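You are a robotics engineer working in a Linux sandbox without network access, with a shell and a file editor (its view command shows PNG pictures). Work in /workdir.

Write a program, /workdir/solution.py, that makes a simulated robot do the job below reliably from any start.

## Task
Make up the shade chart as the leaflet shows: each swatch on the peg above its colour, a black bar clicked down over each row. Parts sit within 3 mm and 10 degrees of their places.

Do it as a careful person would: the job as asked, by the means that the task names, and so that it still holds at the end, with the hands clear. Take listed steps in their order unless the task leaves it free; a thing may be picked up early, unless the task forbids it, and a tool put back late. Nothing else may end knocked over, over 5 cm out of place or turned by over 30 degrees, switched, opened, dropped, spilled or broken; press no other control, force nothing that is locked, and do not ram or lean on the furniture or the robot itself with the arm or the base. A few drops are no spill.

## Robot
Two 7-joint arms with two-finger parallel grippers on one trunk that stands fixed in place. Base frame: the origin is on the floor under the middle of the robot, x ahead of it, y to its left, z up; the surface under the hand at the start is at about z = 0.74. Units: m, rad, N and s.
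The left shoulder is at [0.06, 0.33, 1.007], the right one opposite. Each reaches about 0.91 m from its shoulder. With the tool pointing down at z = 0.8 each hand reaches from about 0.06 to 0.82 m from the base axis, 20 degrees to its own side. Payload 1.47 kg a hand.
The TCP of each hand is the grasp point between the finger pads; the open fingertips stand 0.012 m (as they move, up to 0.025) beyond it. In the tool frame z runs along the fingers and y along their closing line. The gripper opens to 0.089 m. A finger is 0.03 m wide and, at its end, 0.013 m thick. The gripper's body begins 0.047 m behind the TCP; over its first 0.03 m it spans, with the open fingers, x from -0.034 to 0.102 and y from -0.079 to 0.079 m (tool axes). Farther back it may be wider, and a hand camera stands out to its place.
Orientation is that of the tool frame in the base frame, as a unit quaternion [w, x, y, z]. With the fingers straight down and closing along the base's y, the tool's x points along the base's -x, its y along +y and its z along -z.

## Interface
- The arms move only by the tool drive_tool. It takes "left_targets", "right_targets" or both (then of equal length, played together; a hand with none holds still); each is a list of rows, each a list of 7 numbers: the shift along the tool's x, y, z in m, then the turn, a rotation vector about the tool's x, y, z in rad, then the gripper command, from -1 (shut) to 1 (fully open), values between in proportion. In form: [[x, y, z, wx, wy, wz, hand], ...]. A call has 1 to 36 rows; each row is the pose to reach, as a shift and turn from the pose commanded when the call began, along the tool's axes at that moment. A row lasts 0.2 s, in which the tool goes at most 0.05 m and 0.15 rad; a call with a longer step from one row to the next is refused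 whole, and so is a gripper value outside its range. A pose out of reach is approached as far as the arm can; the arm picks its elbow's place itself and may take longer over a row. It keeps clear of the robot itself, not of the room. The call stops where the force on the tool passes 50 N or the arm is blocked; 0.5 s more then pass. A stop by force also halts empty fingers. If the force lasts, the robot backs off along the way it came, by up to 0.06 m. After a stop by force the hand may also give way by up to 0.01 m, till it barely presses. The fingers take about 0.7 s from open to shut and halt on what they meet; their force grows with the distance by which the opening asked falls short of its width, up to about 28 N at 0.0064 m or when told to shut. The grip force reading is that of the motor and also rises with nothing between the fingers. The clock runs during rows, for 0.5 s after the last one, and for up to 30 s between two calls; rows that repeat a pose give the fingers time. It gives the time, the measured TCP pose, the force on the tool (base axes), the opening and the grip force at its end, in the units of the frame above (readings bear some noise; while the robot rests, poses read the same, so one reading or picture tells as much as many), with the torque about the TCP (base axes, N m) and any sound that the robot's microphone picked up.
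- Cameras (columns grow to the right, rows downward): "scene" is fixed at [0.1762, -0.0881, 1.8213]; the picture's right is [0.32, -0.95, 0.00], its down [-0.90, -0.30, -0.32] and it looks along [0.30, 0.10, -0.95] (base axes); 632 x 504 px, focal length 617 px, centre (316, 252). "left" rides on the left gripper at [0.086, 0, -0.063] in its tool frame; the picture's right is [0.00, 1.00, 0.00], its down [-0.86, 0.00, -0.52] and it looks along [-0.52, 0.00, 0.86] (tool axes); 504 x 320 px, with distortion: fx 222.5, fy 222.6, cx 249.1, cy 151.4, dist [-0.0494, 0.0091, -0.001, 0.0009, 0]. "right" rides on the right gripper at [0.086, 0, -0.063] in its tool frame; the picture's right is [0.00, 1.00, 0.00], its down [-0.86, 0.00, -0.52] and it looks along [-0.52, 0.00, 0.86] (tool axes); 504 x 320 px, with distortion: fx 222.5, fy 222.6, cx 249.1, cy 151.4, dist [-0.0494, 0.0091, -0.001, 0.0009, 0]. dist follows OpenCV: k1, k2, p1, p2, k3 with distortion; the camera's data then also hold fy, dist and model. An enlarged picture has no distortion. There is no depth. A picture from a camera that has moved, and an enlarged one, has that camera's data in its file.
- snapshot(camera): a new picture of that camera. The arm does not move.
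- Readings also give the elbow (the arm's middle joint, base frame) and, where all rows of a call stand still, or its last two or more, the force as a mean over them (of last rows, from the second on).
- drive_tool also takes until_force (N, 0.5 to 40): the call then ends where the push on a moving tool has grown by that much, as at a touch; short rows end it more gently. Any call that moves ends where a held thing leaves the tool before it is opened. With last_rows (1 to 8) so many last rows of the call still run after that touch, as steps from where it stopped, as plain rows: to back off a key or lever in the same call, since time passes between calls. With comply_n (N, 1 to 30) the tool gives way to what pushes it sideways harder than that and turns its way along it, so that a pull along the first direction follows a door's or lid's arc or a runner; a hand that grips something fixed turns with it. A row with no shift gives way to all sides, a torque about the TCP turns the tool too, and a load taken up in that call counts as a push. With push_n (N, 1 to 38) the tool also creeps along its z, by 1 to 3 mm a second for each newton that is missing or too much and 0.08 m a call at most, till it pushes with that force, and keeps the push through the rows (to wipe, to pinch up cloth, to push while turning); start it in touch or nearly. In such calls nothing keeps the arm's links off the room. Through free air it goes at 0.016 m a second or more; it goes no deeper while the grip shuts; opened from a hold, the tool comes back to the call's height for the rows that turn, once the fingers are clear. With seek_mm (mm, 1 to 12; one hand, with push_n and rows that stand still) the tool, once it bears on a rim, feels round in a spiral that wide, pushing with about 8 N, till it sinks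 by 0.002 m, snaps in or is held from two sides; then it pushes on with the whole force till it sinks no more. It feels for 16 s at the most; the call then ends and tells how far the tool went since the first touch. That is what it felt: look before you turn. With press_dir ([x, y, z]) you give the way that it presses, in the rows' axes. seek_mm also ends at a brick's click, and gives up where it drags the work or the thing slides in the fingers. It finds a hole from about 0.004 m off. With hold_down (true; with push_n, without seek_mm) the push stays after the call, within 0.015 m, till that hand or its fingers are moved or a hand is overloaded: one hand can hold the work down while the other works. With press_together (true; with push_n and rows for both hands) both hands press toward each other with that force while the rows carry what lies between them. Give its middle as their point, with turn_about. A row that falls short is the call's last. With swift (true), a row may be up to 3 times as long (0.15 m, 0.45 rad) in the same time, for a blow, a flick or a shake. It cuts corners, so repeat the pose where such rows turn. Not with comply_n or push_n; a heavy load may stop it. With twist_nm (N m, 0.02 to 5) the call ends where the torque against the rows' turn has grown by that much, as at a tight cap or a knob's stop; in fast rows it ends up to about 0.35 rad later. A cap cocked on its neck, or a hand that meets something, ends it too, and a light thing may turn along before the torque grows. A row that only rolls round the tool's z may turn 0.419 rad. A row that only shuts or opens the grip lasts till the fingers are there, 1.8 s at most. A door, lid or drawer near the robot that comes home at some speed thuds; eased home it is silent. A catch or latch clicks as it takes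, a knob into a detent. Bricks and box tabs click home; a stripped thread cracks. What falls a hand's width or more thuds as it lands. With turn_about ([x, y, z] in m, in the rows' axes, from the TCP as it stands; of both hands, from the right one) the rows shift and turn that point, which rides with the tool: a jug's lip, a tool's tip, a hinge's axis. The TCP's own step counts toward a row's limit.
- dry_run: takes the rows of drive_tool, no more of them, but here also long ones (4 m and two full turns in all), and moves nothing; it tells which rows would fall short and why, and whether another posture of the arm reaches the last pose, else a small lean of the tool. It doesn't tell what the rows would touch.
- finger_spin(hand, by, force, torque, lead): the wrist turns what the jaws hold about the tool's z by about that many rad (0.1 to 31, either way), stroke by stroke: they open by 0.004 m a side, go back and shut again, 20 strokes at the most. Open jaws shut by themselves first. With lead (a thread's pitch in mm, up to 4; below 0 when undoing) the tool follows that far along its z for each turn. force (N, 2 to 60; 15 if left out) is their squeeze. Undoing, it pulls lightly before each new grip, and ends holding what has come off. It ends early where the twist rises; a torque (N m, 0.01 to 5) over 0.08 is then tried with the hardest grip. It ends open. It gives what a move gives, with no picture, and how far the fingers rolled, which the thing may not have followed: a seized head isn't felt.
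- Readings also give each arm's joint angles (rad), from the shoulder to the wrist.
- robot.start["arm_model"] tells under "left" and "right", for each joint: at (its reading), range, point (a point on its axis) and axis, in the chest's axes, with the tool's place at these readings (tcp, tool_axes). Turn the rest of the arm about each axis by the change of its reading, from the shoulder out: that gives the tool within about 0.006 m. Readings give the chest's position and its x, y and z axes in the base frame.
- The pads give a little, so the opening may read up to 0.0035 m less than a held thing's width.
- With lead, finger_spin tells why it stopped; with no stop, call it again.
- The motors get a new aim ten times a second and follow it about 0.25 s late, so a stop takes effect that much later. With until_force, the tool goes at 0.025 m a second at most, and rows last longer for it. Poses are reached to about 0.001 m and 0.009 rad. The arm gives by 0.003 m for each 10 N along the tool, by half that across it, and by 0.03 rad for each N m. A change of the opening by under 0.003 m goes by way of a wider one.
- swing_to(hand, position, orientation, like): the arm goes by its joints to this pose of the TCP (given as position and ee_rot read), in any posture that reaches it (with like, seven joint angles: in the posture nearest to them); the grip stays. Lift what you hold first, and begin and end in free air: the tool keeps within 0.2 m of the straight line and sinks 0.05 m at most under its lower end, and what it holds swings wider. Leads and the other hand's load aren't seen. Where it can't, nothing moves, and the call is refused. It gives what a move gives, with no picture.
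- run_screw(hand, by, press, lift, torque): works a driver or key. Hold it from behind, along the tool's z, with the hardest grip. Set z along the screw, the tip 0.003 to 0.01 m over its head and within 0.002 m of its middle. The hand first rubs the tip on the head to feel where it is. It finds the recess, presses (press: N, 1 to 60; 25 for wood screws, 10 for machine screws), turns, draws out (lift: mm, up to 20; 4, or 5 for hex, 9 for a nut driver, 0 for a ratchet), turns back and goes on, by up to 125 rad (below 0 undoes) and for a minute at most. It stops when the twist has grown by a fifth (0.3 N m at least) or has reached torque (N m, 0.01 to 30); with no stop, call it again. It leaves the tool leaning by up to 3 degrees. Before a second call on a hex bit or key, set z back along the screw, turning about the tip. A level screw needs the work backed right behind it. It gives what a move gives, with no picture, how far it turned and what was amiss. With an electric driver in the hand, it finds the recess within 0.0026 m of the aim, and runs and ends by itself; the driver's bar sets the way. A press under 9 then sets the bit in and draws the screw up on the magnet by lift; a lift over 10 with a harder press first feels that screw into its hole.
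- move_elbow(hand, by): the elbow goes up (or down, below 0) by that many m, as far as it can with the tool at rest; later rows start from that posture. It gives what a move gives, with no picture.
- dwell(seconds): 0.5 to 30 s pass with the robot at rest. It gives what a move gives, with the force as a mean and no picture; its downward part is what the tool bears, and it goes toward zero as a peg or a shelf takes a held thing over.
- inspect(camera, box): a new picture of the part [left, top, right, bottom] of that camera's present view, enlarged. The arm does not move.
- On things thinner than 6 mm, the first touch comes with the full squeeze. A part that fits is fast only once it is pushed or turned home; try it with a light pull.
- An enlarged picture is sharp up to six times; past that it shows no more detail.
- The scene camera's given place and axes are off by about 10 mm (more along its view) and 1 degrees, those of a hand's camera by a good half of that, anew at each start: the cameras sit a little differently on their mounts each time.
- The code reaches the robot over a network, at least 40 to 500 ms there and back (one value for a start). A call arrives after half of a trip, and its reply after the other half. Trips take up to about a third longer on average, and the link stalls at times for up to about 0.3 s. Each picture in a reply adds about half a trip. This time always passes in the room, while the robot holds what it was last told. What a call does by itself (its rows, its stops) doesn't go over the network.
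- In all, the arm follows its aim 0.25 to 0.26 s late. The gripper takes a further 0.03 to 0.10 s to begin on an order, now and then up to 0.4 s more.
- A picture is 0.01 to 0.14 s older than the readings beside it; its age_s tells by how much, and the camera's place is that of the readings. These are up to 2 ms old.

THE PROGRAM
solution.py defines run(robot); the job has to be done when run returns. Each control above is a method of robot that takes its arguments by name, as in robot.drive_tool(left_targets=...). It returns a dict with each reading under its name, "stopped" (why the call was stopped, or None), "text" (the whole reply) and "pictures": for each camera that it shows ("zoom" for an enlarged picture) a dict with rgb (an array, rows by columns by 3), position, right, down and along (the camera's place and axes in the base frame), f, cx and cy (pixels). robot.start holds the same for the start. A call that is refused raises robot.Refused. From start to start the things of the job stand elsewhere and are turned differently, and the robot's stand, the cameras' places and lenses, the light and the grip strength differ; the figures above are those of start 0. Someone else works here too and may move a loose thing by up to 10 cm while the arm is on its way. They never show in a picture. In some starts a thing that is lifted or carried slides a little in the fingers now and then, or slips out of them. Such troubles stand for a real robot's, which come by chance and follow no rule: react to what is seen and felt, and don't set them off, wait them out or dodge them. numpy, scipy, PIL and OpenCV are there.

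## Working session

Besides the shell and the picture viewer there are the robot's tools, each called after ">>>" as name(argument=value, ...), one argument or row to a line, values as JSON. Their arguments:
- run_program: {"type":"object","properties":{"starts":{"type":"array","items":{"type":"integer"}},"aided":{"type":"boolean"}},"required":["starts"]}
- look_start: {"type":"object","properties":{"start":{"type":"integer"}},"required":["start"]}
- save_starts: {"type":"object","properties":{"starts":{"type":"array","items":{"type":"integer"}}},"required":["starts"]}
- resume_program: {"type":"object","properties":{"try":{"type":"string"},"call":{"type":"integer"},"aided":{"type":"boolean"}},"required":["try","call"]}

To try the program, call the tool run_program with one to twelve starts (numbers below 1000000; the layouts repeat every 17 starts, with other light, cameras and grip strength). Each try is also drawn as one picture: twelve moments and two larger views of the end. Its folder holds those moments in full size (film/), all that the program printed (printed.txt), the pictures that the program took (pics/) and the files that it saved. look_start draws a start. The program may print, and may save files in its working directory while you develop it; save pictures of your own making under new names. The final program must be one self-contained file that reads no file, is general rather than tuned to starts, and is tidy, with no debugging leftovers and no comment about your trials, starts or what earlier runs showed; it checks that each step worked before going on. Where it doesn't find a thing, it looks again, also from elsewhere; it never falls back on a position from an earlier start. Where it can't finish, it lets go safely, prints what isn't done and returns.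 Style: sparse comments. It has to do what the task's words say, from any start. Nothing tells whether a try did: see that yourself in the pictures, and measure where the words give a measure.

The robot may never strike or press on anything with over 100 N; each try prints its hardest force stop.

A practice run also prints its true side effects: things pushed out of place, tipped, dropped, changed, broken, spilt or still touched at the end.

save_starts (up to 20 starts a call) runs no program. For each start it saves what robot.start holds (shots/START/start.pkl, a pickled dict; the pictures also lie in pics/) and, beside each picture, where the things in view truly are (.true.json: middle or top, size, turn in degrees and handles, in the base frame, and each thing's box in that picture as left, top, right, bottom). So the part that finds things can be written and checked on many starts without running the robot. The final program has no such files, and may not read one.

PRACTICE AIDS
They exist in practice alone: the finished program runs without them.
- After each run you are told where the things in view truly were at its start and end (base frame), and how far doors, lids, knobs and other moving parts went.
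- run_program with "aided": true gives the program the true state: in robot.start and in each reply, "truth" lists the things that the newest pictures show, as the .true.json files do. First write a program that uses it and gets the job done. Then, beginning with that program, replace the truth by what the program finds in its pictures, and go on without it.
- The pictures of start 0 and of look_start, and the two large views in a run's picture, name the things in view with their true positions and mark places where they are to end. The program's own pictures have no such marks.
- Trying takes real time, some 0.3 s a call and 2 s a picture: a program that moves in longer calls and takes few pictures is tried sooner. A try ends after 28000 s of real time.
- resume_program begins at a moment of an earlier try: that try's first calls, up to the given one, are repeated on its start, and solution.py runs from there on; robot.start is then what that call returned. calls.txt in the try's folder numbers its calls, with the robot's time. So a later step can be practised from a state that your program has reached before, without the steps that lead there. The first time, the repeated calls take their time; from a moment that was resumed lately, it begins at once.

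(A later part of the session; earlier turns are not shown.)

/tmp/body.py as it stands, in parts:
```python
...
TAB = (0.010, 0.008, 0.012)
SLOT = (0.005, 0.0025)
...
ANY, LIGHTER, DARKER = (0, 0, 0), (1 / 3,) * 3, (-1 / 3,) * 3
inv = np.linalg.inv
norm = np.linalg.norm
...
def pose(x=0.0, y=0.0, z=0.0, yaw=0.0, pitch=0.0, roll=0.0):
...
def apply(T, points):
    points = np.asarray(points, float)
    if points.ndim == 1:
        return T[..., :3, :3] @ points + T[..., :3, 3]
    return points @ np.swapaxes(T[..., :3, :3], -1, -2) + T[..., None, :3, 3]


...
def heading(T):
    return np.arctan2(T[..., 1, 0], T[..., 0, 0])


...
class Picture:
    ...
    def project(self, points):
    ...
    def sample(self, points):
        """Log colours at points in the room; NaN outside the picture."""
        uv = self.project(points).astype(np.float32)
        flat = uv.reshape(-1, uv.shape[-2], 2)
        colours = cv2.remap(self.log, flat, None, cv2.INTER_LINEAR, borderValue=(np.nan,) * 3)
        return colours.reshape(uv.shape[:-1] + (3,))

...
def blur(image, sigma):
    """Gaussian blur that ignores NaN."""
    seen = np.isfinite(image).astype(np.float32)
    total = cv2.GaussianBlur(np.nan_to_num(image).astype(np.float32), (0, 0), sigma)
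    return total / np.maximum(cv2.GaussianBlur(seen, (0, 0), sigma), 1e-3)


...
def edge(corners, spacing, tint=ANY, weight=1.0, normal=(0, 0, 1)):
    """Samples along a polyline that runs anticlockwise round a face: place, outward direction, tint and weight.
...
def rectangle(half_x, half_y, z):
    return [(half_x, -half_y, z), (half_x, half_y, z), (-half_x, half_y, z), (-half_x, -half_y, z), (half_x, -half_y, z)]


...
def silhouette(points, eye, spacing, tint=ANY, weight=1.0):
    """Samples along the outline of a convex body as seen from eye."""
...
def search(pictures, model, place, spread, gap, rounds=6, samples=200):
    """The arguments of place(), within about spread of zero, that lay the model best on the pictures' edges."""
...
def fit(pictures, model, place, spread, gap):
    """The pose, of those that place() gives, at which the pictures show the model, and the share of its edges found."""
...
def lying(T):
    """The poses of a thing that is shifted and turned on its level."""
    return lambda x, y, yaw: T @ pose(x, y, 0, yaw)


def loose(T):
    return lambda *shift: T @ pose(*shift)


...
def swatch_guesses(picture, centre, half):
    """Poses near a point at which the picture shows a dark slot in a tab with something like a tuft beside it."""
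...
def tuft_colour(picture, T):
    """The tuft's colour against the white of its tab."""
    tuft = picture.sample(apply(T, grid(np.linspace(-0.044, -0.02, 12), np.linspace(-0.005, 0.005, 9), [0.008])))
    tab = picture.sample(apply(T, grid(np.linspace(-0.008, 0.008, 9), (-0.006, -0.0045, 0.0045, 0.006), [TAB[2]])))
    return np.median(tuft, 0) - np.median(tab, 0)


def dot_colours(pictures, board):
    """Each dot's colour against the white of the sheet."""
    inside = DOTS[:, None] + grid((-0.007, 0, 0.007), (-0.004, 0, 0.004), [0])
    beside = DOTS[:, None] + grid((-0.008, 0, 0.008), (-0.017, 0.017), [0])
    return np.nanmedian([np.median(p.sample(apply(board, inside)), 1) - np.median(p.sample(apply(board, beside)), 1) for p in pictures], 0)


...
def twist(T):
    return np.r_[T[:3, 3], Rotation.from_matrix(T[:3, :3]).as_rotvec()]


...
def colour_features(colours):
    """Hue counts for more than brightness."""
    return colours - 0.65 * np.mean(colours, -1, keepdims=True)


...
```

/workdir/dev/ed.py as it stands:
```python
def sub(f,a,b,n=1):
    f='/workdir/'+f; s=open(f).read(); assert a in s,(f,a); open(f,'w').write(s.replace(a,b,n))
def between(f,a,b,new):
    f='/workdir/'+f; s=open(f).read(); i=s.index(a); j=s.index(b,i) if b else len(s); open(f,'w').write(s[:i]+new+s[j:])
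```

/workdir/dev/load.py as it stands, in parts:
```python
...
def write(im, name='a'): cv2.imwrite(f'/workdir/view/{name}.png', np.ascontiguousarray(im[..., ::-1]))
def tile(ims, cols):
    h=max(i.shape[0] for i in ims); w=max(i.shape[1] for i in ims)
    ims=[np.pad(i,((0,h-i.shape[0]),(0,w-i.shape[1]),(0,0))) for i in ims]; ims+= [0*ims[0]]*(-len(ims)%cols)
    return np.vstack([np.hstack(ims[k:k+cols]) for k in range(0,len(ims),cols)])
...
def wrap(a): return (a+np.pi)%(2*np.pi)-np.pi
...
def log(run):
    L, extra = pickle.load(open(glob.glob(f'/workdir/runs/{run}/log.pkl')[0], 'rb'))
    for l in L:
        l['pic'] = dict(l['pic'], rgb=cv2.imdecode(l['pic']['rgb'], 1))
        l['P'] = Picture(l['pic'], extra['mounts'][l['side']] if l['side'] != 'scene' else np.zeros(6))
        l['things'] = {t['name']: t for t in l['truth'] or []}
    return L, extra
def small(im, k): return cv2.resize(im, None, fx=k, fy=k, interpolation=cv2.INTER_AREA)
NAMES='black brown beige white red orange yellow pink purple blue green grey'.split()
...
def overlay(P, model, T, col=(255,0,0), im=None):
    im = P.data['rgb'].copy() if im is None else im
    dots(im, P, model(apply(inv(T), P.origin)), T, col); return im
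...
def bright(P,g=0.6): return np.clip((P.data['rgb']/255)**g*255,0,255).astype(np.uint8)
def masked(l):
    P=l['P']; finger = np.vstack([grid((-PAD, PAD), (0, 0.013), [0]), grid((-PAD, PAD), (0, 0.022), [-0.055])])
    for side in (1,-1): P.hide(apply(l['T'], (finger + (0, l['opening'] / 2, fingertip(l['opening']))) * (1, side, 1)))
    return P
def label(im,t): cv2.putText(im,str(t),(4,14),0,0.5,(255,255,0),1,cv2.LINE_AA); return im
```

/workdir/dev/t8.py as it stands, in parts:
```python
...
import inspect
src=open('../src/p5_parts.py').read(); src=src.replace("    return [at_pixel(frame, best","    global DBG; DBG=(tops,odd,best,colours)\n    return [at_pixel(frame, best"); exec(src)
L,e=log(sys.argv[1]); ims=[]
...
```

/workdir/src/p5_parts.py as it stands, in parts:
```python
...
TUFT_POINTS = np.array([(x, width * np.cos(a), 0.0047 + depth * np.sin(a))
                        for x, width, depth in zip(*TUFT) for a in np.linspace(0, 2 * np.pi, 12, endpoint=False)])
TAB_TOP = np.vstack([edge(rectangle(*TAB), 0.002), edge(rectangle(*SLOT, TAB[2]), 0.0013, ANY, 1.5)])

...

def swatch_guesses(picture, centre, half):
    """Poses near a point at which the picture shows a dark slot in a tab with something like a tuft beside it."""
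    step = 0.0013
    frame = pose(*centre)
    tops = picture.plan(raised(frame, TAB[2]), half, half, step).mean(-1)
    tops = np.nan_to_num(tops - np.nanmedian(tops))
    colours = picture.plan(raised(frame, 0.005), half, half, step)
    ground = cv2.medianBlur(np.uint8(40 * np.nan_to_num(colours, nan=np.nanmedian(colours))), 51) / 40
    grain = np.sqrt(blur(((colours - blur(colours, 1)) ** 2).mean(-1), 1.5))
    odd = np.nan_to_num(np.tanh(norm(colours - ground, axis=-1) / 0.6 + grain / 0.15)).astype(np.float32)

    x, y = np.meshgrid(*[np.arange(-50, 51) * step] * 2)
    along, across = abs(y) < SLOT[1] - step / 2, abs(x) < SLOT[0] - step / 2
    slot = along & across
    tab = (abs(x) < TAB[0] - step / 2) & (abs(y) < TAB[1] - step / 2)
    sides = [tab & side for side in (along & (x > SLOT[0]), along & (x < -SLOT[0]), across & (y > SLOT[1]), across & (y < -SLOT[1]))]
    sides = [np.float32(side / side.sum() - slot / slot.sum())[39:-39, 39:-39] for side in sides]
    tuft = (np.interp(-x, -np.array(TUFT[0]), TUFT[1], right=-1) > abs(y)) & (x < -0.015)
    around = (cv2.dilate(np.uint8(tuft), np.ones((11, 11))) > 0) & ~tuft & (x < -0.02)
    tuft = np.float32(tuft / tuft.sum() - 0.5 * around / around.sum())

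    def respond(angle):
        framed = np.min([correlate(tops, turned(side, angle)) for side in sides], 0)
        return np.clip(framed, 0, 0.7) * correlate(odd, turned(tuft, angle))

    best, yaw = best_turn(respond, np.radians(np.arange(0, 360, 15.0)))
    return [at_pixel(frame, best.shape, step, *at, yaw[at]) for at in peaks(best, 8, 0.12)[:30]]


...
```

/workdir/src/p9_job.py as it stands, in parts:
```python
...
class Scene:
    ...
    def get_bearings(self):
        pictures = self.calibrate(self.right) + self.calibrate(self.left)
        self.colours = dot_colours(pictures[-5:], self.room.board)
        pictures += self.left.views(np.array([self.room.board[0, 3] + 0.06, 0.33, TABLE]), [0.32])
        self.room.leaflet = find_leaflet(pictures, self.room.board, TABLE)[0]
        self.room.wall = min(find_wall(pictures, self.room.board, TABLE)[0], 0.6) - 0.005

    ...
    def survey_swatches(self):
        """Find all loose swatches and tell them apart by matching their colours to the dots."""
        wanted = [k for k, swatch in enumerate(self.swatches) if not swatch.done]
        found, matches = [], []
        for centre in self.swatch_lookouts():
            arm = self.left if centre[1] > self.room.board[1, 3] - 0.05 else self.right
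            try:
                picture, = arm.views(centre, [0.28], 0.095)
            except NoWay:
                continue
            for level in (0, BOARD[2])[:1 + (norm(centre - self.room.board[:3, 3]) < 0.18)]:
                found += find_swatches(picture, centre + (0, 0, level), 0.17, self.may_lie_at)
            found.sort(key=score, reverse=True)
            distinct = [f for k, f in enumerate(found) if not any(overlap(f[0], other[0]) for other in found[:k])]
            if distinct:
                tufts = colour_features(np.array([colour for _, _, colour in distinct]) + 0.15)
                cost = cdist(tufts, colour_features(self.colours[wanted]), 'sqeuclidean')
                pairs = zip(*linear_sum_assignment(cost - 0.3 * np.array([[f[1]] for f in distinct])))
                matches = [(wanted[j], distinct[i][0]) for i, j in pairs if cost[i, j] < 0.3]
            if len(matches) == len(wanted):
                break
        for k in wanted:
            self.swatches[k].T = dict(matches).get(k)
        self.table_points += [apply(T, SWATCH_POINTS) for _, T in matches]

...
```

View /workdir/start0/pics/000_scene.png

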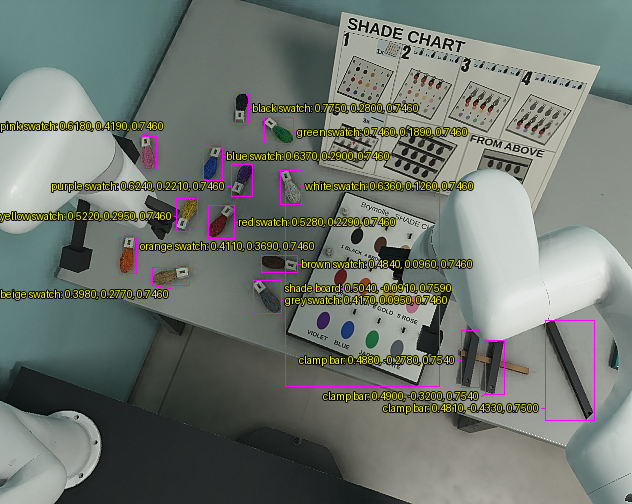

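```bash
cd /workdir; ls runs shots dev; cat dev/e8.py dev/truth.py; grep DROPPED runs/018_start*/debug.txt | cut -c1-200
```

```text
dev:
base.py
build.sh
colours.pkl
e0.py
e1.py
e2.py
e3.py
e4.py
e5.py
e6.py
e7.py
e8.py
e9.py
ed.py
harness.py
kin.py
load.py
m1.py
m2.py
m3.py
m4.py
m5.py
m6.py
m7.py
mont.py
ortho.py
rooms.pkl
t1.py
t10.py
t11.py
t12.py
t13.py
t14.py
t15.py
t16.py
t17.py
t18.py
t19.py
t2.py
t20.py
t21.py
t22.py
t23.py
t24.py
t25.py
t26.py
t27.py
t28.py
t3.py
t4.py
t5.py
t6.py
t7.py
t8.py
t9.py
truth.py

runs:
002_start1
003_start0
004_start0
005_start0
006_start0
007_start0
008_start0
009_start1
009_start10
009_start13
009_start14
009_start16
009_start3
009_start5
009_start7
009_start8
009_start9
010_start0
011_start1
011_start13
011_start14
011_start8
012_start1
012_start10
012_start5
012_start8
012_start9
013_start10
014_start10
015_start10
016_start10
016_start2
016_start3
016_start4
016_start6
016_start8
017_start0
017_start11
017_start12
017_start5
017_start7
018_start0
018_start11
018_start15
018_start7
019_start5
020_start6

shots:
0
1
10
11
12
13
14
15
16
2
3
4
5
6
7
8
9
NAMES = 'black brown beige white red orange yellow pink purple blue green grey'.split()
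def experiment(robot):
    job = Job(robot); job.get_bearings(); rnd = np.random.default_rng(int(1000 * robot.start['left_position'][0]))
    job.survey(job.swatches[0])
    def drop(part, name):
        part.attempts = 1; arm, grips = job.pick_up(part)
        B = job.room.board
        at = apply(B, (rnd.uniform(-0.1, 0.1), rnd.uniform(-0.1, 0.14), 0))
        arm.rise()
        tilt = rnd.uniform(-0.35, 0.35, 2) * (rnd.random() < 0.6)
        P = pose(*at, np.linspace(0, 6.28, 12)) @ pose(z=rnd.uniform(0, 0.03), pitch=tilt[0], roll=tilt[1]) @ inv(arm.held)
        arm.go(approach(P)[:, :1], rnd.uniform(0, 1, 12))
        arm.held = None
        d = rnd.normal(size=2); d = np.r_[d / norm(d), 0] * rnd.choice([0, 0.03, 0.05]) * 0.99
        d = arm.T[:3, :3].T @ d
        rows = [[*(d * k).tolist(), 0, 0, 0, -1 if k < 1 else -0.2] for k in (0, 1, 2)]
        arm.command(robot.drive_tool, arm.T, **{arm.side + '_targets': rows}); arm.aim = arm.T; arm.width = 0.03
        part.T = None
        arm.views(at, [0.28], 0.095)
        ts = [t for t in SPY.truth if t['name'] == name]
        if not ts: arm.look(); ts = [t for t in SPY.truth if t['name'] == name]
        t = min(ts, key=lambda t: norm(np.array(t['centre']) - at))
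        dbg('DROPPED', name, np.round(apply(inv(B), t['centre']), 3), t['yaw'], t['tilt'], 'speed', round(norm(d) * 5, 2), 'tilt', tilt, 'pic', len(LOG) - 1)
        c = np.array(t['centre'])
        if name == 'clamp bar': arm.views(c, [0.33] * 4, 0.17)
        else: arm.views(c, [0.17] * 3, 0.045)
    keep = rnd.choice(12, 3, replace=False)
    for k in keep:
        with contextlib.suppress(Trouble):
            job.attempt(job.swatches[k])
    for k in range(12):
        if not job.swatches[k].done and job.swatches[k].T is not None:
            try: drop(job.swatches[k], NAMES[k] + ' swatch')
            except Trouble: job.let_go(job.swatches[k])
    job.leads = []; job.survey_bars()
    for bar in job.bars:
        try:
            if bar.T is not None: drop(bar, 'clamp bar')
        except Trouble: job.let_go(bar)
    job.withdraw()
import json, numpy as np, pickle
def truth(s):
    T={}; bars=[]
    for c in ['scene','left','right']:
        for t in json.load(open(f'/workdir/shots/{s}/pics/000_{c}.true.json'))['things']:
            if t['name']=='clamp bar':
                if t['centre'] not in [b['centre'] for b in bars]: bars.append(t)
            else: T[t['name']]=t
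    return T,bars
def start(s): return pickle.load(open(f'/workdir/shots/{s}/start.pkl','rb'))
runs/018_start0/debug.txt:[141 p35] DROPPED beige swatch [ 0.042 -0.061  0.006] -165.0 0 speed 0.15 tilt [ 0. -0.] pic 35
runs/018_start0/debug.txt:[164 p40] DROPPED white swatch [ 0.007 -0.13  -0.001] -172.0 153 speed 0.0 tilt [ 0.1072 -0.065 ] pic 40
runs/018_start0/debug.txt:[187 p45] DROPPED red swatch [0.099 0.047 0.006] 84.0 0 speed 0.15 tilt [ 0.0656 -0.15  ] pic 45
runs/018_start0/debug.txt:[212 p50] DROPPED orange swatch [0.005 0.003 0.006] 92.0 0 speed 0.15 tilt [0.1614 0.3045] pic 50
runs/018_start0/debug.txt:[236 p55] DROPPED yellow swatch [-0.123 -0.08   0.004] -143.0 172 speed 0.0 tilt [-0.3336 -0.1759] pic 55
runs/018_start0/debug.txt:[257 p60] DROPPED purple swatch [0.076 0.075 0.011] 172.0 172 speed 0.0 tilt [-0.0015 -0.2516] pic 60
runs/018_start0/debug.txt:[282 p65] DROPPED blue swatch [0.086 0.073 0.019] -15.0 20 speed 0.15 tilt [-0.2957 -0.1867] pic 65
runs/018_start0/debug.txt:[309 p70] DROPPED green swatch [-0.011  0.04   0.006] -104.0 0 speed 0.0 tilt [-0.2613 -0.3149] pic 70
runs/018_start0/debug.txt:[333 p75] DROPPED grey swatch [ 0.073 -0.101  0.006] -66.0 0 speed 0.25 tilt [-0.0423 -0.2836] pic 75
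runs/018_start0/debug.txt:[370 p84] DROPPED clamp bar [-0.011  0.129  0.004] 37.0 168 speed 0.25 tilt [0.1537 0.2569] pic 84
runs/018_start0/debug.txt:[393 p90] DROPPED clamp bar [-0.056  0.026  0.019] 95.0 12 speed 0.25 tilt [0. 0.] pic 90
runs/018_start0/debug.txt:[417 p96] DROPPED clamp bar [-0.056  0.026  0.019] 95.0 12 speed 0.15 tilt [0. 0.] pic 96
runs/018_start11/debug.txt:[167 p40] DROPPED brown swatch [-0.021  0.033  0.009] -122.0 174 speed 0.0 tilt [0. 0.] pic 40
runs/018_start11/debug.txt:[191 p45] DROPPED white swatch [-0.132 -0.044  0.004] 9.0 172 speed 0.25 tilt [-0. -0.] pic 45
runs/018_start11/debug.txt:[216 p50] DROPPED red swatch [-0.123 -0.087  0.006] 177.0 0 speed 0.15 tilt [0.28  0.178] pic 50
runs/018_start11/debug.txt:[240 p55] DROPPED yellow swatch [ 0.025 -0.045  0.006] -59.0 0 speed 0.0 tilt [ 0.1788 -0.3363] pic 55
runs/018_start11/debug.txt:[267 p60] DROPPED pink swatch [-0.101  0.029  0.004] -164.0 172 speed 0.15 tilt [-0.0488 -0.2793] pic 60
runs/018_start11/debug.txt:[290 p65] DROPPED purple swatch [ 0.052  0.165 -0.008] 135.0 0 speed 0.0 tilt [-0. -0.] pic 65
runs/018_start11/debug.txt:[336 p71] DROPPED grey swatch [-0.022 -0.057  0.009] 100.0 6 speed 0.0 tilt [-0.2937 -0.1331] pic 71
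runs/018_start11/debug.txt:[369 p80] DROPPED clamp bar [-0.002  0.048  0.004] 171.0 0 speed 0.0 tilt [-0.2422  0.0215] pic 80
runs/018_start11/debug.txt:[392 p86] DROPPED clamp bar [0.046 0.12  0.006] 150.0 166 speed 0.0 tilt [ 0. -0.] pic 86
runs/018_start11/debug.txt:[415 p92] DROPPED clamp bar [-0.091  0.025  0.013] 85.0 0 speed 0.25 tilt [-0.  0.] pic 92
runs/018_start15/debug.txt:[135 p34] DROPPED black swatch [-0.004  0.055  0.004] -123.0 172 speed 0.25 tilt [0. 0.] pic 34
runs/018_start15/debug.txt:[159 p39] DROPPED beige swatch [-0.057 -0.172 -0.002] 44.0 16 speed 0.25 tilt [ 0.236  -0.2156] pic 39
runs/018_start15/debug.txt:[188 p44] DROPPED white swatch [-0.063  0.04   0.004] 50.0 169 speed 0.0 tilt [-0. -0.] pic 44
runs/018_start15/debug.txt:[214 p49] DROPPED red swatch [-0.028 -0.093  0.004] -117.0 172 speed 0.25 tilt [0. 0.] pic 49
runs/018_start15/debug.txt:[238 p54] DROPPED pink swatch [0.041 0.006 0.006] 4.0 0 speed 0.0 tilt [-0. -0.] pic 54
runs/018_start15/debug.txt:[261 p59] DROPPED purple swatch [0.043 0.075 0.006] -26.0 0 speed 0.25 tilt [0. 0.] pic 59
runs/018_start15/debug.txt:[284 p64] DROPPED blue swatch [-0.113  0.026  0.006] 149.0 0 speed 0.25 tilt [0.2303 0.0027] pic 64
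runs/018_start15/debug.txt:[329 p70] DROPPED grey swatch [-0.019  0.     0.006] 85.0 0 speed 0.25 tilt [0. 0.] pic 70
runs/018_start15/debug.txt:[361 p79] DROPPED clamp bar [-0.03   0.13   0.005] 55.0 9 speed 0.0 tilt [ 0.0161 -0.2855] pic 79
runs/018_start15/debug.txt:[384 p85] DROPPED clamp bar [ 0.082 -0.085  0.004] 177.0 180 speed 0.0 tilt [0.0239 0.3286] pic 85
runs/018_start15/debug.txt:[408 p91] DROPPED clamp bar [0.071 0.119 0.005] -99.0 4 speed 0.25 tilt [-0.3339  0.1353] pic 91
runs/018_start7/debug.txt:[154 p39] DROPPED black swatch [0.067 0.077 0.007] -89.0 0 speed 0.15 tilt [-0.1775  0.0167] pic 39
runs/018_start7/debug.txt:[177 p44] DROPPED brown swatch [-0.045  0.027  0.009] -160.0 17 speed 0.25 tilt [0. 0.] pic 44
runs/018_start7/debug.txt:[200 p49] DROPPED white swatch [ 0.109 -0.052  0.007] 86.0 0 speed 0.15 tilt [ 0. -0.] pic 49
runs/018_start7/debug.txt:[223 p54] DROPPED red swatch [-0.036 -0.027  0.007] -52.0 0 speed 0.0 tilt [0.1747 0.1195] pic 54
runs/018_start7/debug.txt:[246 p59] DROPPED yellow swatch [-0.112 -0.024  0.007] -93.0 0 speed 0.15 tilt [-0.  0.] pic 59
runs/018_start7/debug.txt:[270 p64] DROPPED pink swatch [-0.083 -0.08   0.007] -111.0 0 speed 0.0 tilt [ 0.2155 -0.3165] pic 64
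runs/018_start7/debug.txt:[294 p69] DROPPED blue swatch [ 0.081  0.168 -0.009] -142.0 172 speed 0.0 tilt [-0. -0.] pic 69
runs/018_start7/debug.txt:[319 p74] DROPPED green swatch [-0.073  0.037  0.011] -58.0 17 speed 0.0 tilt [ 0.1707 -0.1545] pic 74
runs/018_start7/debug.txt:[345 p79] DROPPED grey swatch [-0.056  0.09   0.01 ] -87.0 28 speed 0.0 tilt [-0.3159  0.1845] pic 79
runs/018_start7/debug.txt:[378 p88] DROPPED clamp bar [0.029 0.145 0.008] -156.0 170 speed 0.15 tilt [-0.  0.] pic 88
```

```bash
cd /workdir/dev; export OPENBLAS_NUM_THREADS=1; cat > drops.py <<'E'
from load import *
import re
def drops(bars=False):
    for s in (0,7,11,15):
        L,e=log(f'018_start{s}')
        for ln in open(f'/workdir/runs/018_start{s}/debug.txt'):
            m=re.search(r'DROPPED (\w+ \w+) \[(.*?)\] (\S+) (\d+) .* pic (\d+)',ln)
            if m and (m[1]=='clamp bar')==bars:
                k=int(m[5]); c=apply(L[k]['board'],np.array(m[2].split(),float))
                yield s,L,e,k,m[1],c,float(m[3]),int(m[4])
E
cat > u1.py <<'E'
from drops import *
ims=[]
for s,L,e,k,name,c,yaw,tilt in drops():
    if (s,k) in ((0,40),(0,55),(7,79),(7,44),(15,39),(0,45)):
        ims+=[label(small(bright(L[k+j]['P'],0.8),0.55),f'{s} {k} {name} {tilt}') for j in (1,2,3)]
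for s,L,e,k,name,c,yaw,tilt in drops(True):
    if (s,k) in ((15,85),): ims+=[label(small(bright(L[k+j]['P'],0.6),0.55),f'{s} {k} {name} {tilt}') for j in (1,2,3)]
print(ims[0].shape); write(tile(ims,3))
E
python u1.py
```

```text
(175, 277, 3)
```

View /workdir/view/a.png

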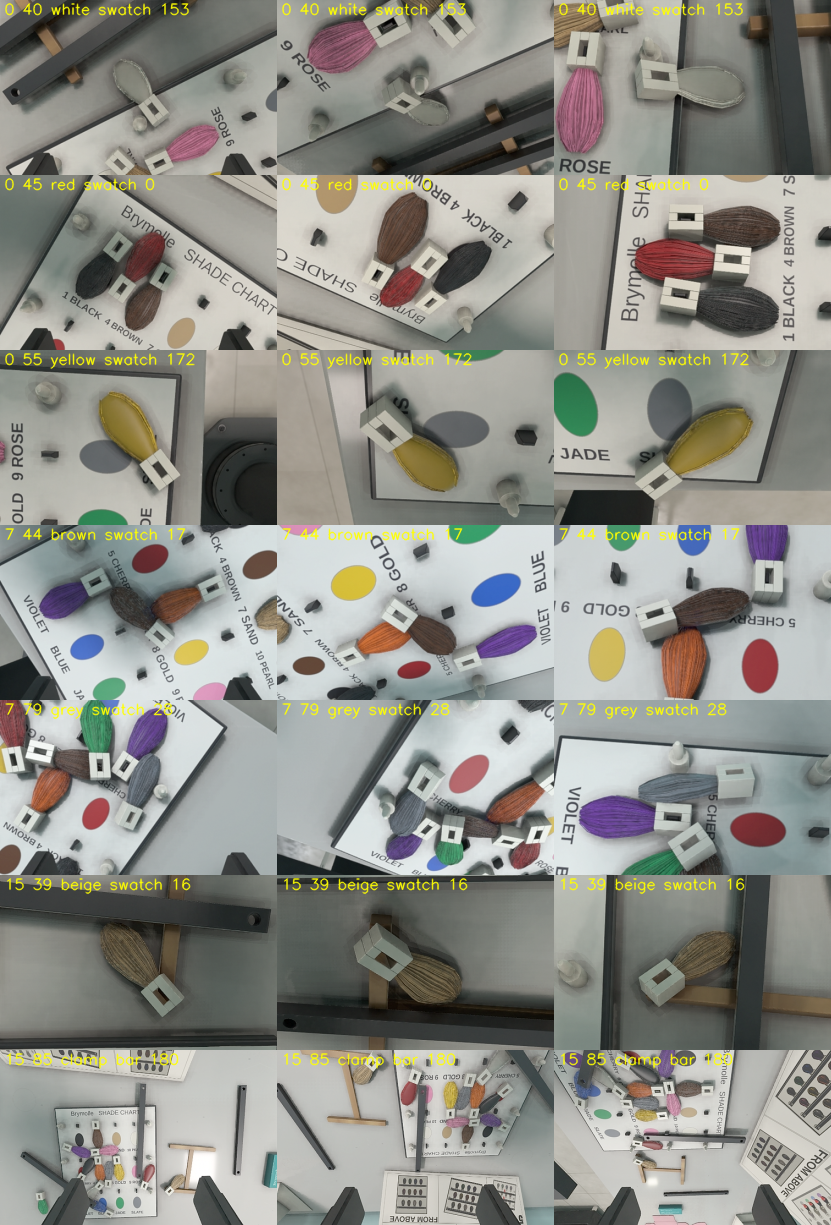

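```bash
cd /workdir/dev; export OPENBLAS_NUM_THREADS=1; python - <<'E'
from ed import *
between('src/p5_parts.py','TAB_TOP = ','def swatch_guesses','''TAB_FACES = [np.vstack([edge(rectangle(*TAB[:2], z), 0.002), edge(rectangle(*SLOT, z), 0.0013, ANY, 1.5)]) for z in (0, TAB[2])]
TURNED_OVER = pose(z=TAB[2], roll=np.pi)


def swatch_model(eye):
    tuft = silhouette(TUFT_POINTS, eye, 0.003, ANY, 0.6)
    return np.vstack([TAB_FACES[int(eye[2] > 0)], tuft[tuft[:, 0] < -0.016]])


''')
E
cat > u2.py <<'E'
from drops import *
def grain(P,T):
    z=0.009 if apply(inv(T),P.origin)[2]>0 else 0.0005
    x,y=np.meshgrid(np.arange(-0.046,-0.024,0.0003),np.arange(-0.006,0.006,0.0003))
    im=P.sample(apply(T,np.stack([x,y,0*x+z],-1))).mean(-1)
    im=cv2.blur(im,(7,1))
    d=im-blur(im,3)
    return np.nanmedian(abs(d))
for s,L,e,k,name,c,yaw,tilt in drops():
    t0=time.time()
    ps=[masked(L[k+j]) for j in (1,2,3)]
    rnd=np.random.default_rng(k)
    res=[]
    for y0 in (0,np.pi):
        G=pose(*c[:2],c[2]-0.006,np.radians(yaw+90)+y0)@pose(0.023)@pose(*rnd.normal(0,0.0015,3),rnd.normal(0,0.05))
        for F in (np.eye(4),TURNED_OVER):
            res.append(fit(ps,swatch_model,loose(G@F),(0.003,0.003,0.004,0.08,0.15,0.15),0.003)+(y0,))
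    T,q,y0=max(res,key=score)
    qs=[r[1] for r in res if r[2]==y0]
    print(s,k,name[:6],tilt,'q up/flip %.2f %.2f'%tuple(qs),'y0 %.0f'%y0,'tilt %.0f'%np.degrees(np.arccos(T[2,2])),np.round(1000*(apply(T,(-0.023,0,0.006))-c),1),'grain',np.round([1000*grain(p,T) for p in ps]),'%.1fs'%(time.time()-t0))
E
python u2.py
```

```text
0 35 beige  0 q up/flip 0.80 0.81 y0 0 tilt 177 [-1.  -0.6 -1.2] grain [60. 69. 60.] 1.5s
0 40 white  153 q up/flip 0.82 0.72 y0 3 tilt 23 [-0.4 -1.8  1.5] grain [2. 3. 3.] 1.5s
0 45 red sw 0 q up/flip 0.88 0.89 y0 0 tilt 177 [-0.4 -1.1 -1.3] grain [ 35.  47. 108.] 1.5s
0 50 orange 0 q up/flip 0.84 0.88 y0 0 tilt 177 [-0.6  0.2 -1.3] grain [ 61.  66. 130.] 1.5s
0 55 yellow 172 q up/flip 0.81 0.90 y0 3 tilt 174 [-0.4 -1.6 -0.1] grain [3. 3. 4.] 1.5s
0 60 purple 172 q up/flip 0.84 0.92 y0 3 tilt 170 [ 0.5 -0.   0.6] grain [2. 3. 3.] 1.5s
0 65 blue s 20 q up/flip 0.87 0.83 y0 0 tilt 18 [-0.1 -0.8 -0.6] grain [49. 51. 40.] 1.5s
0 70 green  0 q up/flip 0.92 0.91 y0 0 tilt 1 [ 0.2 -0.8 -0.6] grain [ 61. 102.  73.] 1.5s
0 75 grey s 0 q up/flip 0.90 0.88 y0 0 tilt 1 [ 0.3 -0.9 -0.6] grain [54. 78. 37.] 1.6s
7 39 black  0 q up/flip 0.84 0.81 y0 0 tilt 1 [-0.7  1.  -1.7] grain [53. 62. 36.] 1.3s
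7 44 brown  17 q up/flip 0.96 0.89 y0 0 tilt 17 [-0.7  0.5 -1.4] grain [44. 35. 62.] 1.1s
7 49 white  0 q up/flip 0.70 0.70 y0 0 tilt 2 [-0.2  0.6 -1.8] grain [82. 87. 68.] 1.3s
7 54 red sw 0 q up/flip 0.74 0.75 y0 0 tilt 176 [ 0.3  0.5 -2.2] grain [27. 36. 51.] 1.2s
7 59 yellow 0 q up/flip 0.65 0.68 y0 0 tilt 177 [-0.1  0.8 -2.5] grain [67. 83. 64.] 1.1s
7 64 pink s 0 q up/flip 0.89 0.85 y0 0 tilt 0 [-0.5  0.7 -0.8] grain [52. 57. 76.] 1.2s
7 69 blue s 172 q up/flip 0.90 0.93 y0 3 tilt 174 [ 0.3 -0.4 -0.4] grain [4. 3. 3.] 1.1s
7 74 green  17 q up/flip 0.86 0.85 y0 0 tilt 16 [ 0.5  1.3 -1.6] grain [58. 54. 77.] 1.2s
7 79 grey s 28 q up/flip 0.83 0.78 y0 0 tilt 28 [-0.8  1.3 -1. ] grain [51. 44. 45.] 1.2s
11 40 brown  174 q up/flip 0.77 0.82 y0 3 tilt 173 [ 0.5 -0.2  0.6] grain [5. 4. 5.] 1.2s
11 45 white  172 q up/flip 0.80 0.84 y0 3 tilt 174 [0.9 0.  0.6] grain [1. 2. 2.] 1.2s
11 50 red sw 0 q up/flip 0.85 0.82 y0 0 tilt 1 [ 0.1  1.4 -0.6] grain [41. 60. 48.] 1.0s
11 55 yellow 0 q up/flip 0.86 0.84 y0 0 tilt 2 [ 0.6  0.  -1. ] grain [70. 85. 72.] 1.1s
11 60 pink s 172 q up/flip 0.77 0.84 y0 3 tilt 173 [-0.3  0.6  0.6] grain [3. 2. 2.] 1.1s
11 65 purple 0 q up/flip 0.89 0.88 y0 0 tilt 1 [ 0.2  0.5 -0.4] grain [28. 49. 66.] 1.0s
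11 71 grey s 6 q up/flip 0.87 0.82 y0 0 tilt 5 [-0.3  0.5 -0.5] grain [79. 63. 70.] 1.1s
15 34 black  172 q up/flip 0.81 0.87 y0 3 tilt 174 [ 1.  -0.7  0.5] grain [5. 5. 5.] 1.3s
15 39 beige  16 q up/flip 0.86 0.84 y0 0 tilt 17 [-0.5  0.4 -0.6] grain [107. 150.  91.] 1.4s
15 44 white  169 q up/flip 0.80 0.83 y0 3 tilt 169 [-1.   0.5  1.1] grain [2. 3. 2.] 1.3s
15 49 red sw 172 q up/flip 0.86 0.91 y0 3 tilt 174 [-0.3 -0.7  0.6] grain [5. 5. 7.] 1.4s
15 54 pink s 0 q up/flip 0.89 0.87 y0 0 tilt 1 [ 0.2  0.1 -0.8] grain [122. 122.  96.] 1.3s
15 59 purple 0 q up/flip 0.91 0.90 y0 0 tilt 1 [ 0.5 -0.4 -0.8] grain [85. 68. 52.] 1.3s
15 64 blue s 0 q up/flip 0.85 0.82 y0 0 tilt 1 [-0.1 -0.4 -0.7] grain [ 53.  87. 101.] 1.1s
15 70 grey s 0 q up/flip 0.82 0.82 y0 0 tilt 176 [-0.5  0.2 -1.9] grain [ 69.  70. 138.] 1.2s
```

```bash
cd /workdir/dev; export OPENBLAS_NUM_THREADS=1; cat > u3.py <<'E'
from drops import *
ims=[]
for s,L,e,k,name,c,yaw,tilt in drops():
    if (s,k) not in ((7,59),(7,49),(0,35)): continue
    ps=[masked(L[k+j]) for j in (1,2,3)]
    G=pose(*c[:2],c[2]-0.006,np.radians(yaw+90))@pose(0.023)
    T,q=fit(ps,swatch_model,loose(G),(0.003,0.003,0.004,0.08,0.15,0.15),0.003)
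    print(q, twist(inv(G)@T), e['mounts']['left'])
    for p in ps:
        T1,q1=fit([p],swatch_model,loose(G),(0.003,0.003,0.002,0.08,0.05,0.05),0.003)
        print('   ',round(q1,2),twist(inv(G)@T1)*1000)
        im=overlay(p,swatch_model,T); u=p.project(apply(T,(-0.015,0,0.006))).astype(int)
        im=np.pad(im,((150,150),(150,150),(0,0)))[u[1]+30:u[1]+270,u[0]+10:u[0]+290]
        ims.append(im)
write(tile(ims,3))
E
python u3.py
```

```text
0.8071339255346576 [ 0.0001 -0.0009  0.0001 -0.0018 -0.0057  0.0035] [ 0.0008  0.0022  0.0044  0.0053 -0.0103 -0.0023]
    0.86 [  0.2656  -0.8949  -0.1567 -31.4526 -11.6796   0.0902]
    0.89 [-0.0191 -0.5016 -0.572  -1.1231 -4.6776 -5.8579]
    0.88 [-0.4994 -0.6233  0.9659 26.3785  9.1773 10.2564]
0.6995424828721504 [ 0.0001 -0.0003 -0.001  -0.0039 -0.0115  0.0212] [-0.0015  0.0037  0.0075 -0.0026  0.001  -0.0082]
    0.88 [ -0.9943   0.0873  -0.0755 -29.6698  70.7908  15.0242]
    0.87 [  0.0111  -0.7778  -0.6516 -17.9907  -4.9791  29.2948]
    0.88 [ -0.2879  -1.0244  -1.8732 -33.6118  -1.8976  29.9449]
0.647550479766654 [-0.0004  0.001  -0.0009  0.027  -0.01    0.0025] [-0.0015  0.0037  0.0075 -0.0026  0.001  -0.0082]
    0.92 [ -0.7421   1.3773  -0.6423 -14.3785  37.5268  -0.5562]
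    0.91 [-1.838   0.6015 -0.2713 18.9853  0.0744  6.3657]
    0.93 [-0.4918  0.1236 -1.7075 -0.031  -6.6492  1.6765]
```

View /workdir/view/a.png

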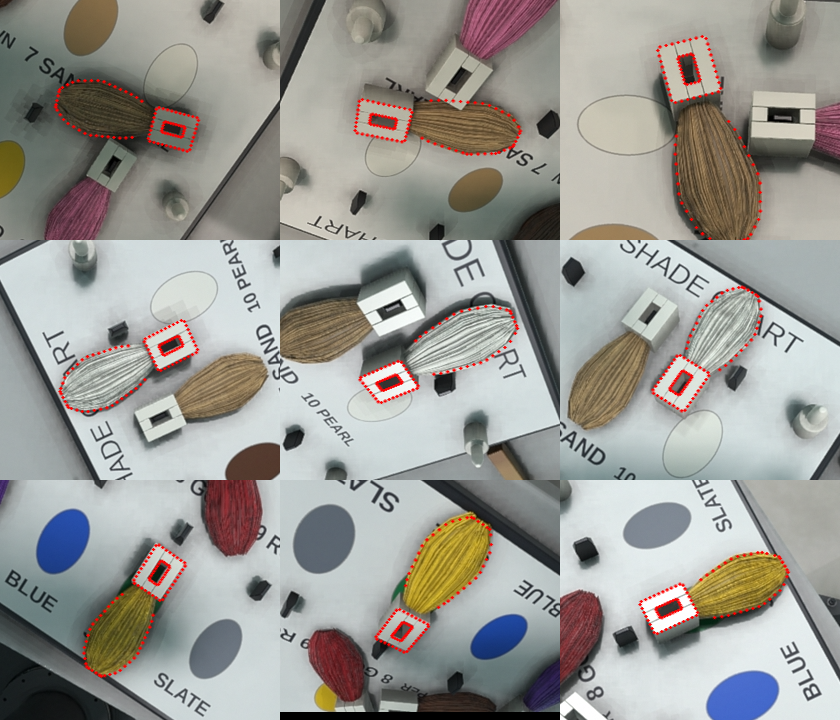

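```bash
cd /workdir/dev; export OPENBLAS_NUM_THREADS=1; cat > u4.py <<'E'
from drops import *
def grain(P,T):
    z=0.009 if apply(inv(T),P.origin)[2]>0 else 0.0005
    x,y=np.meshgrid(np.arange(-0.046,-0.024,0.0003),np.arange(-0.006,0.006,0.0003))
    im=P.sample(apply(T,np.stack([x,y,0*x+z],-1))).mean(-1)
    im=cv2.blur(im,(7,1))
    return np.nanmedian(abs(im-blur(im,3)))
if __name__=='__main__':
  for s,L,e,k,name,c,yaw,tilt in drops():
    P=masked(L[k]); G=pose(*c[:2],c[2]-0.006,np.radians(yaw+90)+np.pi*(tilt>90))@pose(0.023)
    B=L[k]['board']; out=[]
    centre=apply(pose(*P.origin),P.axes[:,2]*(P.origin[2]-0.754)/-P.axes[2,2])
    uv=P.project(apply(G,(0,0,0.012)))
    for level in (0.74,0.754):
        gs=swatch_guesses(P,np.r_[centre[:2],level],0.17)
        d=[norm(P.project(apply(g,(0,0,0.012)))-uv) for g in gs]
        j=int(np.argmin(d)) if d else -1
        if j<0 or d[j]>15: out.append('   none   '); continue
        T,q=fit([P],swatch_model,lying(gs[j]),(0.0015,0.0015,0.1),0.0015)
        T6,q6=fit([P],swatch_model,loose(gs[j]),(0.002,0.002,0.005,0.1,0.15,0.15),0.002)
        out.append(f'#{j}/{len(gs)} dyaw {np.degrees(wrap(heading(gs[j])-heading(G))):.0f} q {q:.2f} q6 {q6:.2f} err {1000*norm(apply(T6,(-0.023,0,0.006))-c):.0f} g {1000*grain(P,T6):.0f}')
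    print(s,k,name[:6],tilt,'uv',uv.round(),' | '.join(out))
E
python u4.py
cat > u5.py <<'E'
from u4 import *
import os
for run in sorted(os.listdir('/workdir/runs')):
    if run[:3] not in ('011','012','016','017'): continue
    try: L,e=log(run)
    except Exception as x: continue
    g={}
    for f in e['fits']:
        if f['stack'][0]=='measure' and f['q']>0.55 and len(f['spread'])==6 and f['spread'][3]>0.05 and f['pics']:
            l=L[f['pics'][0]]; c=apply(f['T'],(-0.023,0,0.006))
            ts=[t for t in l['truth'] if 'swatch' in t['name']]
            t=min(ts,key=lambda t:norm(c-t['centre']))
            g.setdefault((f['stack'][1],t['tilt']>90),[]).append(1000*grain(masked(l),f['T']))
    print(run,{k:(round(np.nanmin(v)),round(np.nanmax(v))) for k,v in g.items()})
E
python u5.py
```

```text
0 35 beige  0 uv [258. 149.] #6/30 dyaw -0 q 0.78 q6 0.87 err 4 g 28 | #4/30 dyaw -0 q 0.87 q6 0.87 err 1 g 29
0 40 white  153 uv [197. 165.] #13/30 dyaw -23 q 0.65 q6 0.66 err 9 g 4 | #14/30 dyaw 172 q 0.54 q6 0.75 err 42 g 7
0 45 red sw 0 uv [235. 196.] #3/30 dyaw -39 q 0.31 q6 0.32 err 28 g 86 | #3/30 dyaw 141 q 0.36 q6 0.34 err 42 g 32
0 50 orange 0 uv [252. 228.] #8/30 dyaw -2 q 0.83 q6 0.93 err 0 g 34 | #6/30 dyaw -2 q 0.93 q6 0.94 err 2 g 34
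0 55 yellow 172 uv [284. 192.] #4/30 dyaw 38 q 0.30 q6 0.36 err 25 g 3 | #1/30 dyaw 143 q 0.27 q6 0.34 err 42 g 3
0 60 purple 172 uv [237. 171.] #4/30 dyaw -37 q 0.29 q6 0.33 err 16 g 31 | #5/30 dyaw -37 q 0.29 q6 0.33 err 11 g 28
0 65 blue s 20 uv [244. 170.] #12/30 dyaw 165 q 0.51 q6 0.61 err 49 g 6 | #12/30 dyaw 15 q 0.78 q6 0.84 err 2 g 24
0 70 green  0 uv [231. 151.] #6/30 dyaw -1 q 0.80 q6 0.90 err 3 g 20 | #6/30 dyaw -1 q 0.89 q6 0.91 err 1 g 20
0 75 grey s 0 uv [242. 170.] #8/30 dyaw 6 q 0.77 q6 0.87 err 2 g 29 | #4/30 dyaw 6 q 0.89 q6 0.88 err 1 g 30
7 39 black  0 uv [257. 171.] #0/27 dyaw -1 q 0.75 q6 0.88 err 4 g 31 | #0/30 dyaw -1 q 0.89 q6 0.88 err 1 g 31
7 44 brown  17 uv [287. 160.] #7/26 dyaw -5 q 0.70 q6 0.82 err 4 g 19 | #3/28 dyaw -5 q 0.83 q6 0.85 err 3 g 19
7 49 white  0 uv [267. 156.] #10/30 dyaw 139 q 0.28 q6 0.37 err 48 g 15 | #10/30 dyaw 139 q 0.32 q6 0.40 err 42 g 15
7 54 red sw 0 uv [248. 149.] #4/30 dyaw -8 q 0.85 q6 0.95 err 4 g 19 | #0/28 dyaw 7 q 0.96 q6 0.96 err 2 g 19
7 59 yellow 0 uv [248. 157.] #5/26 dyaw 3 q 0.78 q6 0.86 err 3 g 24 | #4/28 dyaw 3 q 0.86 q6 0.86 err 2 g 24
7 64 pink s 0 uv [263. 150.] #2/28 dyaw 6 q 0.78 q6 0.82 err 2 g 16 | #3/28 dyaw -9 q 0.81 q6 0.87 err 6 g 17
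7 69 blue s 172 uv [223. 117.] #1/29 dyaw 7 q 0.89 q6 0.89 err 1 g 3 | #1/30 dyaw 7 q 0.82 q6 0.90 err 4 g 3
7 74 green  17 uv [255. 167.] #12/30 dyaw 13 q 0.62 q6 0.79 err 9 g 22 | #12/30 dyaw 163 q 0.48 q6 0.53 err 45 g 3
7 79 grey s 28 uv [232. 179.] #13/30 dyaw -3 q 0.71 q6 0.81 err 6 g 19 | #13/30 dyaw -3 q 0.69 q6 0.81 err 4 g 18
11 40 brown  174 uv [233. 150.] #10/30 dyaw -13 q 0.75 q6 0.86 err 1 g 4 | #7/30 dyaw -13 q 0.74 q6 0.87 err 2 g 4
11 45 white  172 uv [321. 179.] #10/30 dyaw 156 q 0.43 q6 0.44 err 46 g 1 | #8/30 dyaw 156 q 0.40 q6 0.43 err 45 g 1
11 50 red sw 0 uv [336.  85.] #4/28 dyaw 3 q 0.84 q6 0.94 err 3 g 27 | #4/30 dyaw 3 q 0.92 q6 0.94 err 2 g 28
11 55 yellow 0 uv [249. 182.] #3/28 dyaw -1 q 0.69 q6 0.92 err 2 g 48 | #0/26 dyaw -1 q 0.91 q6 0.92 err 1 g 46
11 60 pink s 172 uv [205. 198.] #9/25 dyaw -151 q 0.49 q6 0.62 err 47 g 19 | #10/27 dyaw -151 q 0.58 q6 0.67 err 46 g 10
11 65 purple 0 uv [183. 152.] #0/30 dyaw 0 q 1.00 q6 1.00 err 1 g 15 | #0/30 dyaw 0 q 0.85 q6 1.00 err 7 g 15
11 71 grey s 6 uv [250. 221.] #10/30 dyaw 5 q 0.82 q6 0.87 err 1 g 41 | #8/28 dyaw 5 q 0.82 q6 0.86 err 2 g 41
15 34 black  172 uv [279. 234.] #9/30 dyaw 3 q 0.64 q6 0.90 err 1 g 5 | #9/30 dyaw 3 q 0.88 q6 0.89 err 2 g 5
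15 39 beige  16 uv [306.  84.] #4/30 dyaw -29 q 0.43 q6 0.46 err 6 g 57 | #3/30 dyaw -29 q 0.45 q6 0.48 err 6 g 61
15 44 white  169 uv [199. 215.] #9/30 dyaw -155 q 0.41 q6 0.32 err 50 g 42 | #8/30 dyaw -155 q 0.59 q6 0.36 err 45 g 42
15 49 red sw 172 uv [309. 210.] #6/30 dyaw 12 q 0.71 q6 0.88 err 3 g 4 | #4/30 dyaw -18 q 0.87 q6 0.88 err 2 g 5
15 54 pink s 0 uv [253. 171.] #12/30 dyaw 56 q 0.35 q6 0.40 err 34 g 50 | #10/30 dyaw 176 q 0.71 q6 0.73 err 46 g 6
15 59 purple 0 uv [266. 199.] #8/30 dyaw 161 q 0.64 q6 0.70 err 47 g 13 | #9/30 dyaw 41 q 0.33 q6 0.30 err 16 g 6
15 64 blue s 0 uv [227. 205.] #8/30 dyaw -179 q 0.73 q6 0.75 err 48 g 22 | #5/30 dyaw -164 q 0.72 q6 0.75 err 46 g 23
15 70 grey s 0 uv [225. 220.] #6/30 dyaw -40 q 0.34 q6 0.39 err 16 g 52 | #7/30 dyaw -40 q 0.38 q6 0.39 err 12 g 67
011_start1 {}
011_start13 {('pick_up', False): (59, 147), ('put_on', False): (59, 117), ('review', False): (37, 61)}
011_start14 {('pick_up', False): (32, 147), ('put_on', False): (43, 107), ('review', False): (26, 50)}
011_start8 {}
012_start1 {('pick_up', False): (94, 230), ('put_on', False): (103, 182), ('review', False): (62, 145)}
012_start10 {('pick_up', False): (74, 170), ('put_on', False): (72, 102)}
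012_start5 {('pick_up', False): (43, 210), ('put_on', False): (56, 182), ('review', False): (57, 118)}
012_start8 {('pick_up', False): (41, 68)}
012_start9 {('pick_up', False): (63, 196), ('put_on', False): (45, 106), ('review', False): (39, 75)}
016_start10 {('pick_up', False): (75, 182), ('put_on', False): (69, 148), ('pick_up', True): (3, 4), ('put_on', True): (2, 2), ('review', False): (43, 77), ('review', True): (3, 3)}
016_start2 {('pick_up', False): (48, 163), ('put_on', False): (62, 115), ('pick_up', True): (1, 2), ('put_on', True): (1, 1), ('review', False): (25, 45), ('review', True): (2, 2)}
016_start3 {('pick_up', False): (55, 158), ('put_on', False): (53, 118), ('review', False): (33, 57)}
016_start4 {('pick_up', False): (41, 92), ('put_on', False): (40, 97), ('review', False): (19, 33)}
016_start6 {('pick_up', False): (5, 135), ('put_on', False): (49, 110)}
016_start8 {('pick_up', False): (39, 87), ('put_on', False): (51, 73)}
017_start0 {('pick_up', False): (65, 95), ('put_on', False): (65, 101)}
017_start11 {('pick_up', False): (67, 84), ('put_on', False): (59, 78)}
017_start12 {('pick_up', False): (74, 153), ('put_on', False): (50, 102)}
017_start5 {('pick_up', False): (46, 147), ('put_on', False): (80, 126)}
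017_start7 {('pick_up', False): (61, 113), ('put_on', False): (67, 74)}
```

```bash
cd /workdir/dev; export OPENBLAS_NUM_THREADS=1; cat > u6.py <<'E'
from load import *
import os
rows=[]
for run in sorted(os.listdir('/workdir/runs')):
    if run[:3] not in ('011','012','016','017','018'): continue
    try: L,e=log(run)
    except Exception as x: continue
    cal=[l for l in L if 'calibrate' in l['stack']][-5:]
    B=[l for l in L if 'get_bearings' in l['stack']][-1]['board']
    dc=dot_colours([masked(l) for l in cal],B)
    for f in e['fits']:
        if f['stack'][0] in('measure','find_swatches') and f['q']>0.7 and f['spread'][-1 if len(f['spread'])==3 else 3]>0.05 and f['pics']:
            l=L[f['pics'][0]]; c=apply(f['T'],(-0.023,0,0.006))
            ts=[t for t in l['truth'] or [] if 'swatch' in t['name']]
            if not ts: continue
            t=min(ts,key=lambda t:norm(c-t['centre']))
            if norm(c-t['centre'])>0.006: continue
            col=tuft_colour(masked(l),f['T'])
            if np.isfinite(col).all(): rows.append((run,f['stack'][1] if f['stack'][0]=='measure' else 'survey',NAMES.index(t['name'].split()[0]),t['tilt']>90,col,dc))
pickle.dump(rows,open('colours2.pkl','wb')); print(len(rows))
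for k in range(12):
    for fl in (0,1):
        r=[x for x in rows if x[2]==k and x[3]==fl]
        if not r: continue
        d=np.array([x[4]-x[5][k] for x in r]); cost=np.array([((colour_features(x[4]+0.15)-colour_features(x[5]))**2).sum(1) for x in r])
        oth=np.delete(cost,k,1)
        print(NAMES[k].ljust(7),fl,len(r),'dot',np.mean([x[5][k] for x in r],0).round(2),'d',d.mean(0).round(2),'sd bright %.2f hue %.2f'%(d.mean(1).std(),(d-d.mean(1,keepdims=True)).std(0).max()),'cost max %.3f other min %.3f'%(cost[:,k].max(),oth.min()),NAMES[np.delete(np.arange(12),k)[oth.min(0).argmin()]],'wrong',(oth.min(1)<cost[:,k]).sum())
E
python u6.py
```

```text
Traceback (most recent call last):
  File "/workdir/dev/u6.py", line 10, in <module>
    dc=dot_colours([masked(l) for l in cal],B)
                    ~~~~~~^^^
  File "/workdir/dev/load.py", line 38, in masked
    for side in (1,-1): P.hide(apply(l['T'], (finger + (0, l['opening'] / 2, fingertip(l['opening']))) * (1, side, 1)))
                                                           ~~~~~~~~~~~~~^~~
TypeError: unsupported operand type(s) for /: 'NoneType' and 'int'
```

```bash
cd /workdir/dev; export OPENBLAS_NUM_THREADS=1; sed -i "s/if 'calibrate' in l\['stack'\]\]/if 'calibrate' in l['stack'] and l['side']=='left']/" u6.py; python u6.py
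```

```text
1963
black   0 106 dot [-1.53 -1.51 -1.44] d [0.05 0.08 0.09] sd bright 0.21 hue 0.03 cost max 0.215 other min 0.026 grey wrong 9
brown   0 125 dot [-0.86 -1.21 -1.39] d [-0.15 -0.05  0.05] sd bright 0.13 hue 0.03 cost max 0.142 other min 0.025 black wrong 5
beige   0 108 dot [-0.24 -0.41 -0.71] d [-0.26 -0.25 -0.18] sd bright 0.13 hue 0.02 cost max 0.101 other min 0.023 brown wrong 4
beige   1 7 dot [-0.24 -0.4  -0.71] d [-0.22 -0.2  -0.06] sd bright 0.03 hue 0.02 cost max 0.031 other min 0.068 grey wrong 0
white   0 177 dot [ 0.01 -0.   -0.03] d [-0.18 -0.18 -0.15] sd bright 0.12 hue 0.02 cost max 0.064 other min 0.036 grey wrong 0
white   1 14 dot [ 0.   -0.01 -0.04] d [-0.25 -0.24 -0.21] sd bright 0.03 hue 0.00 cost max 0.008 other min 0.072 grey wrong 0
red     0 136 dot [-0.33 -1.46 -1.37] d [-0.24  0.03  0.04] sd bright 0.13 hue 0.07 cost max 0.198 other min 0.065 brown wrong 12
orange  0 172 dot [-0.06 -0.78 -1.45] d [-0.21 -0.18  0.03] sd bright 0.10 hue 0.08 cost max 0.173 other min 0.105 red wrong 3
yellow  0 201 dot [-0.01 -0.19 -1.28] d [-0.21 -0.23 -0.12] sd bright 0.09 hue 0.10 cost max 0.175 other min 0.122 beige wrong 2
pink    0 184 dot [ 0.01 -0.49 -0.22] d [-0.19 -0.22 -0.18] sd bright 0.09 hue 0.02 cost max 0.054 other min 0.126 grey wrong 0
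purple  0 189 dot [-0.75 -1.3  -0.37] d [-0.21 -0.06 -0.2 ] sd bright 0.09 hue 0.05 cost max 0.105 other min 0.157 grey wrong 0
blue    0 166 dot [-1.31 -0.83 -0.14] d [-0.17 -0.2  -0.19] sd bright 0.09 hue 0.07 cost max 0.096 other min 0.306 grey wrong 0
green   0 186 dot [-1.3  -0.4  -0.82] d [-0.19 -0.24 -0.17] sd bright 0.11 hue 0.08 cost max 0.150 other min 0.163 grey wrong 0
grey    0 192 dot [-0.63 -0.59 -0.52] d [-0.25 -0.23 -0.2 ] sd bright 0.08 hue 0.01 cost max 0.047 other min 0.024 black wrong 1
numpy/lib/_nanfunctions_impl.py:1214: RuntimeWarning: Mean of empty slice
  return np.nanmean(a, axis, out=out, keepdims=keepdims)
```

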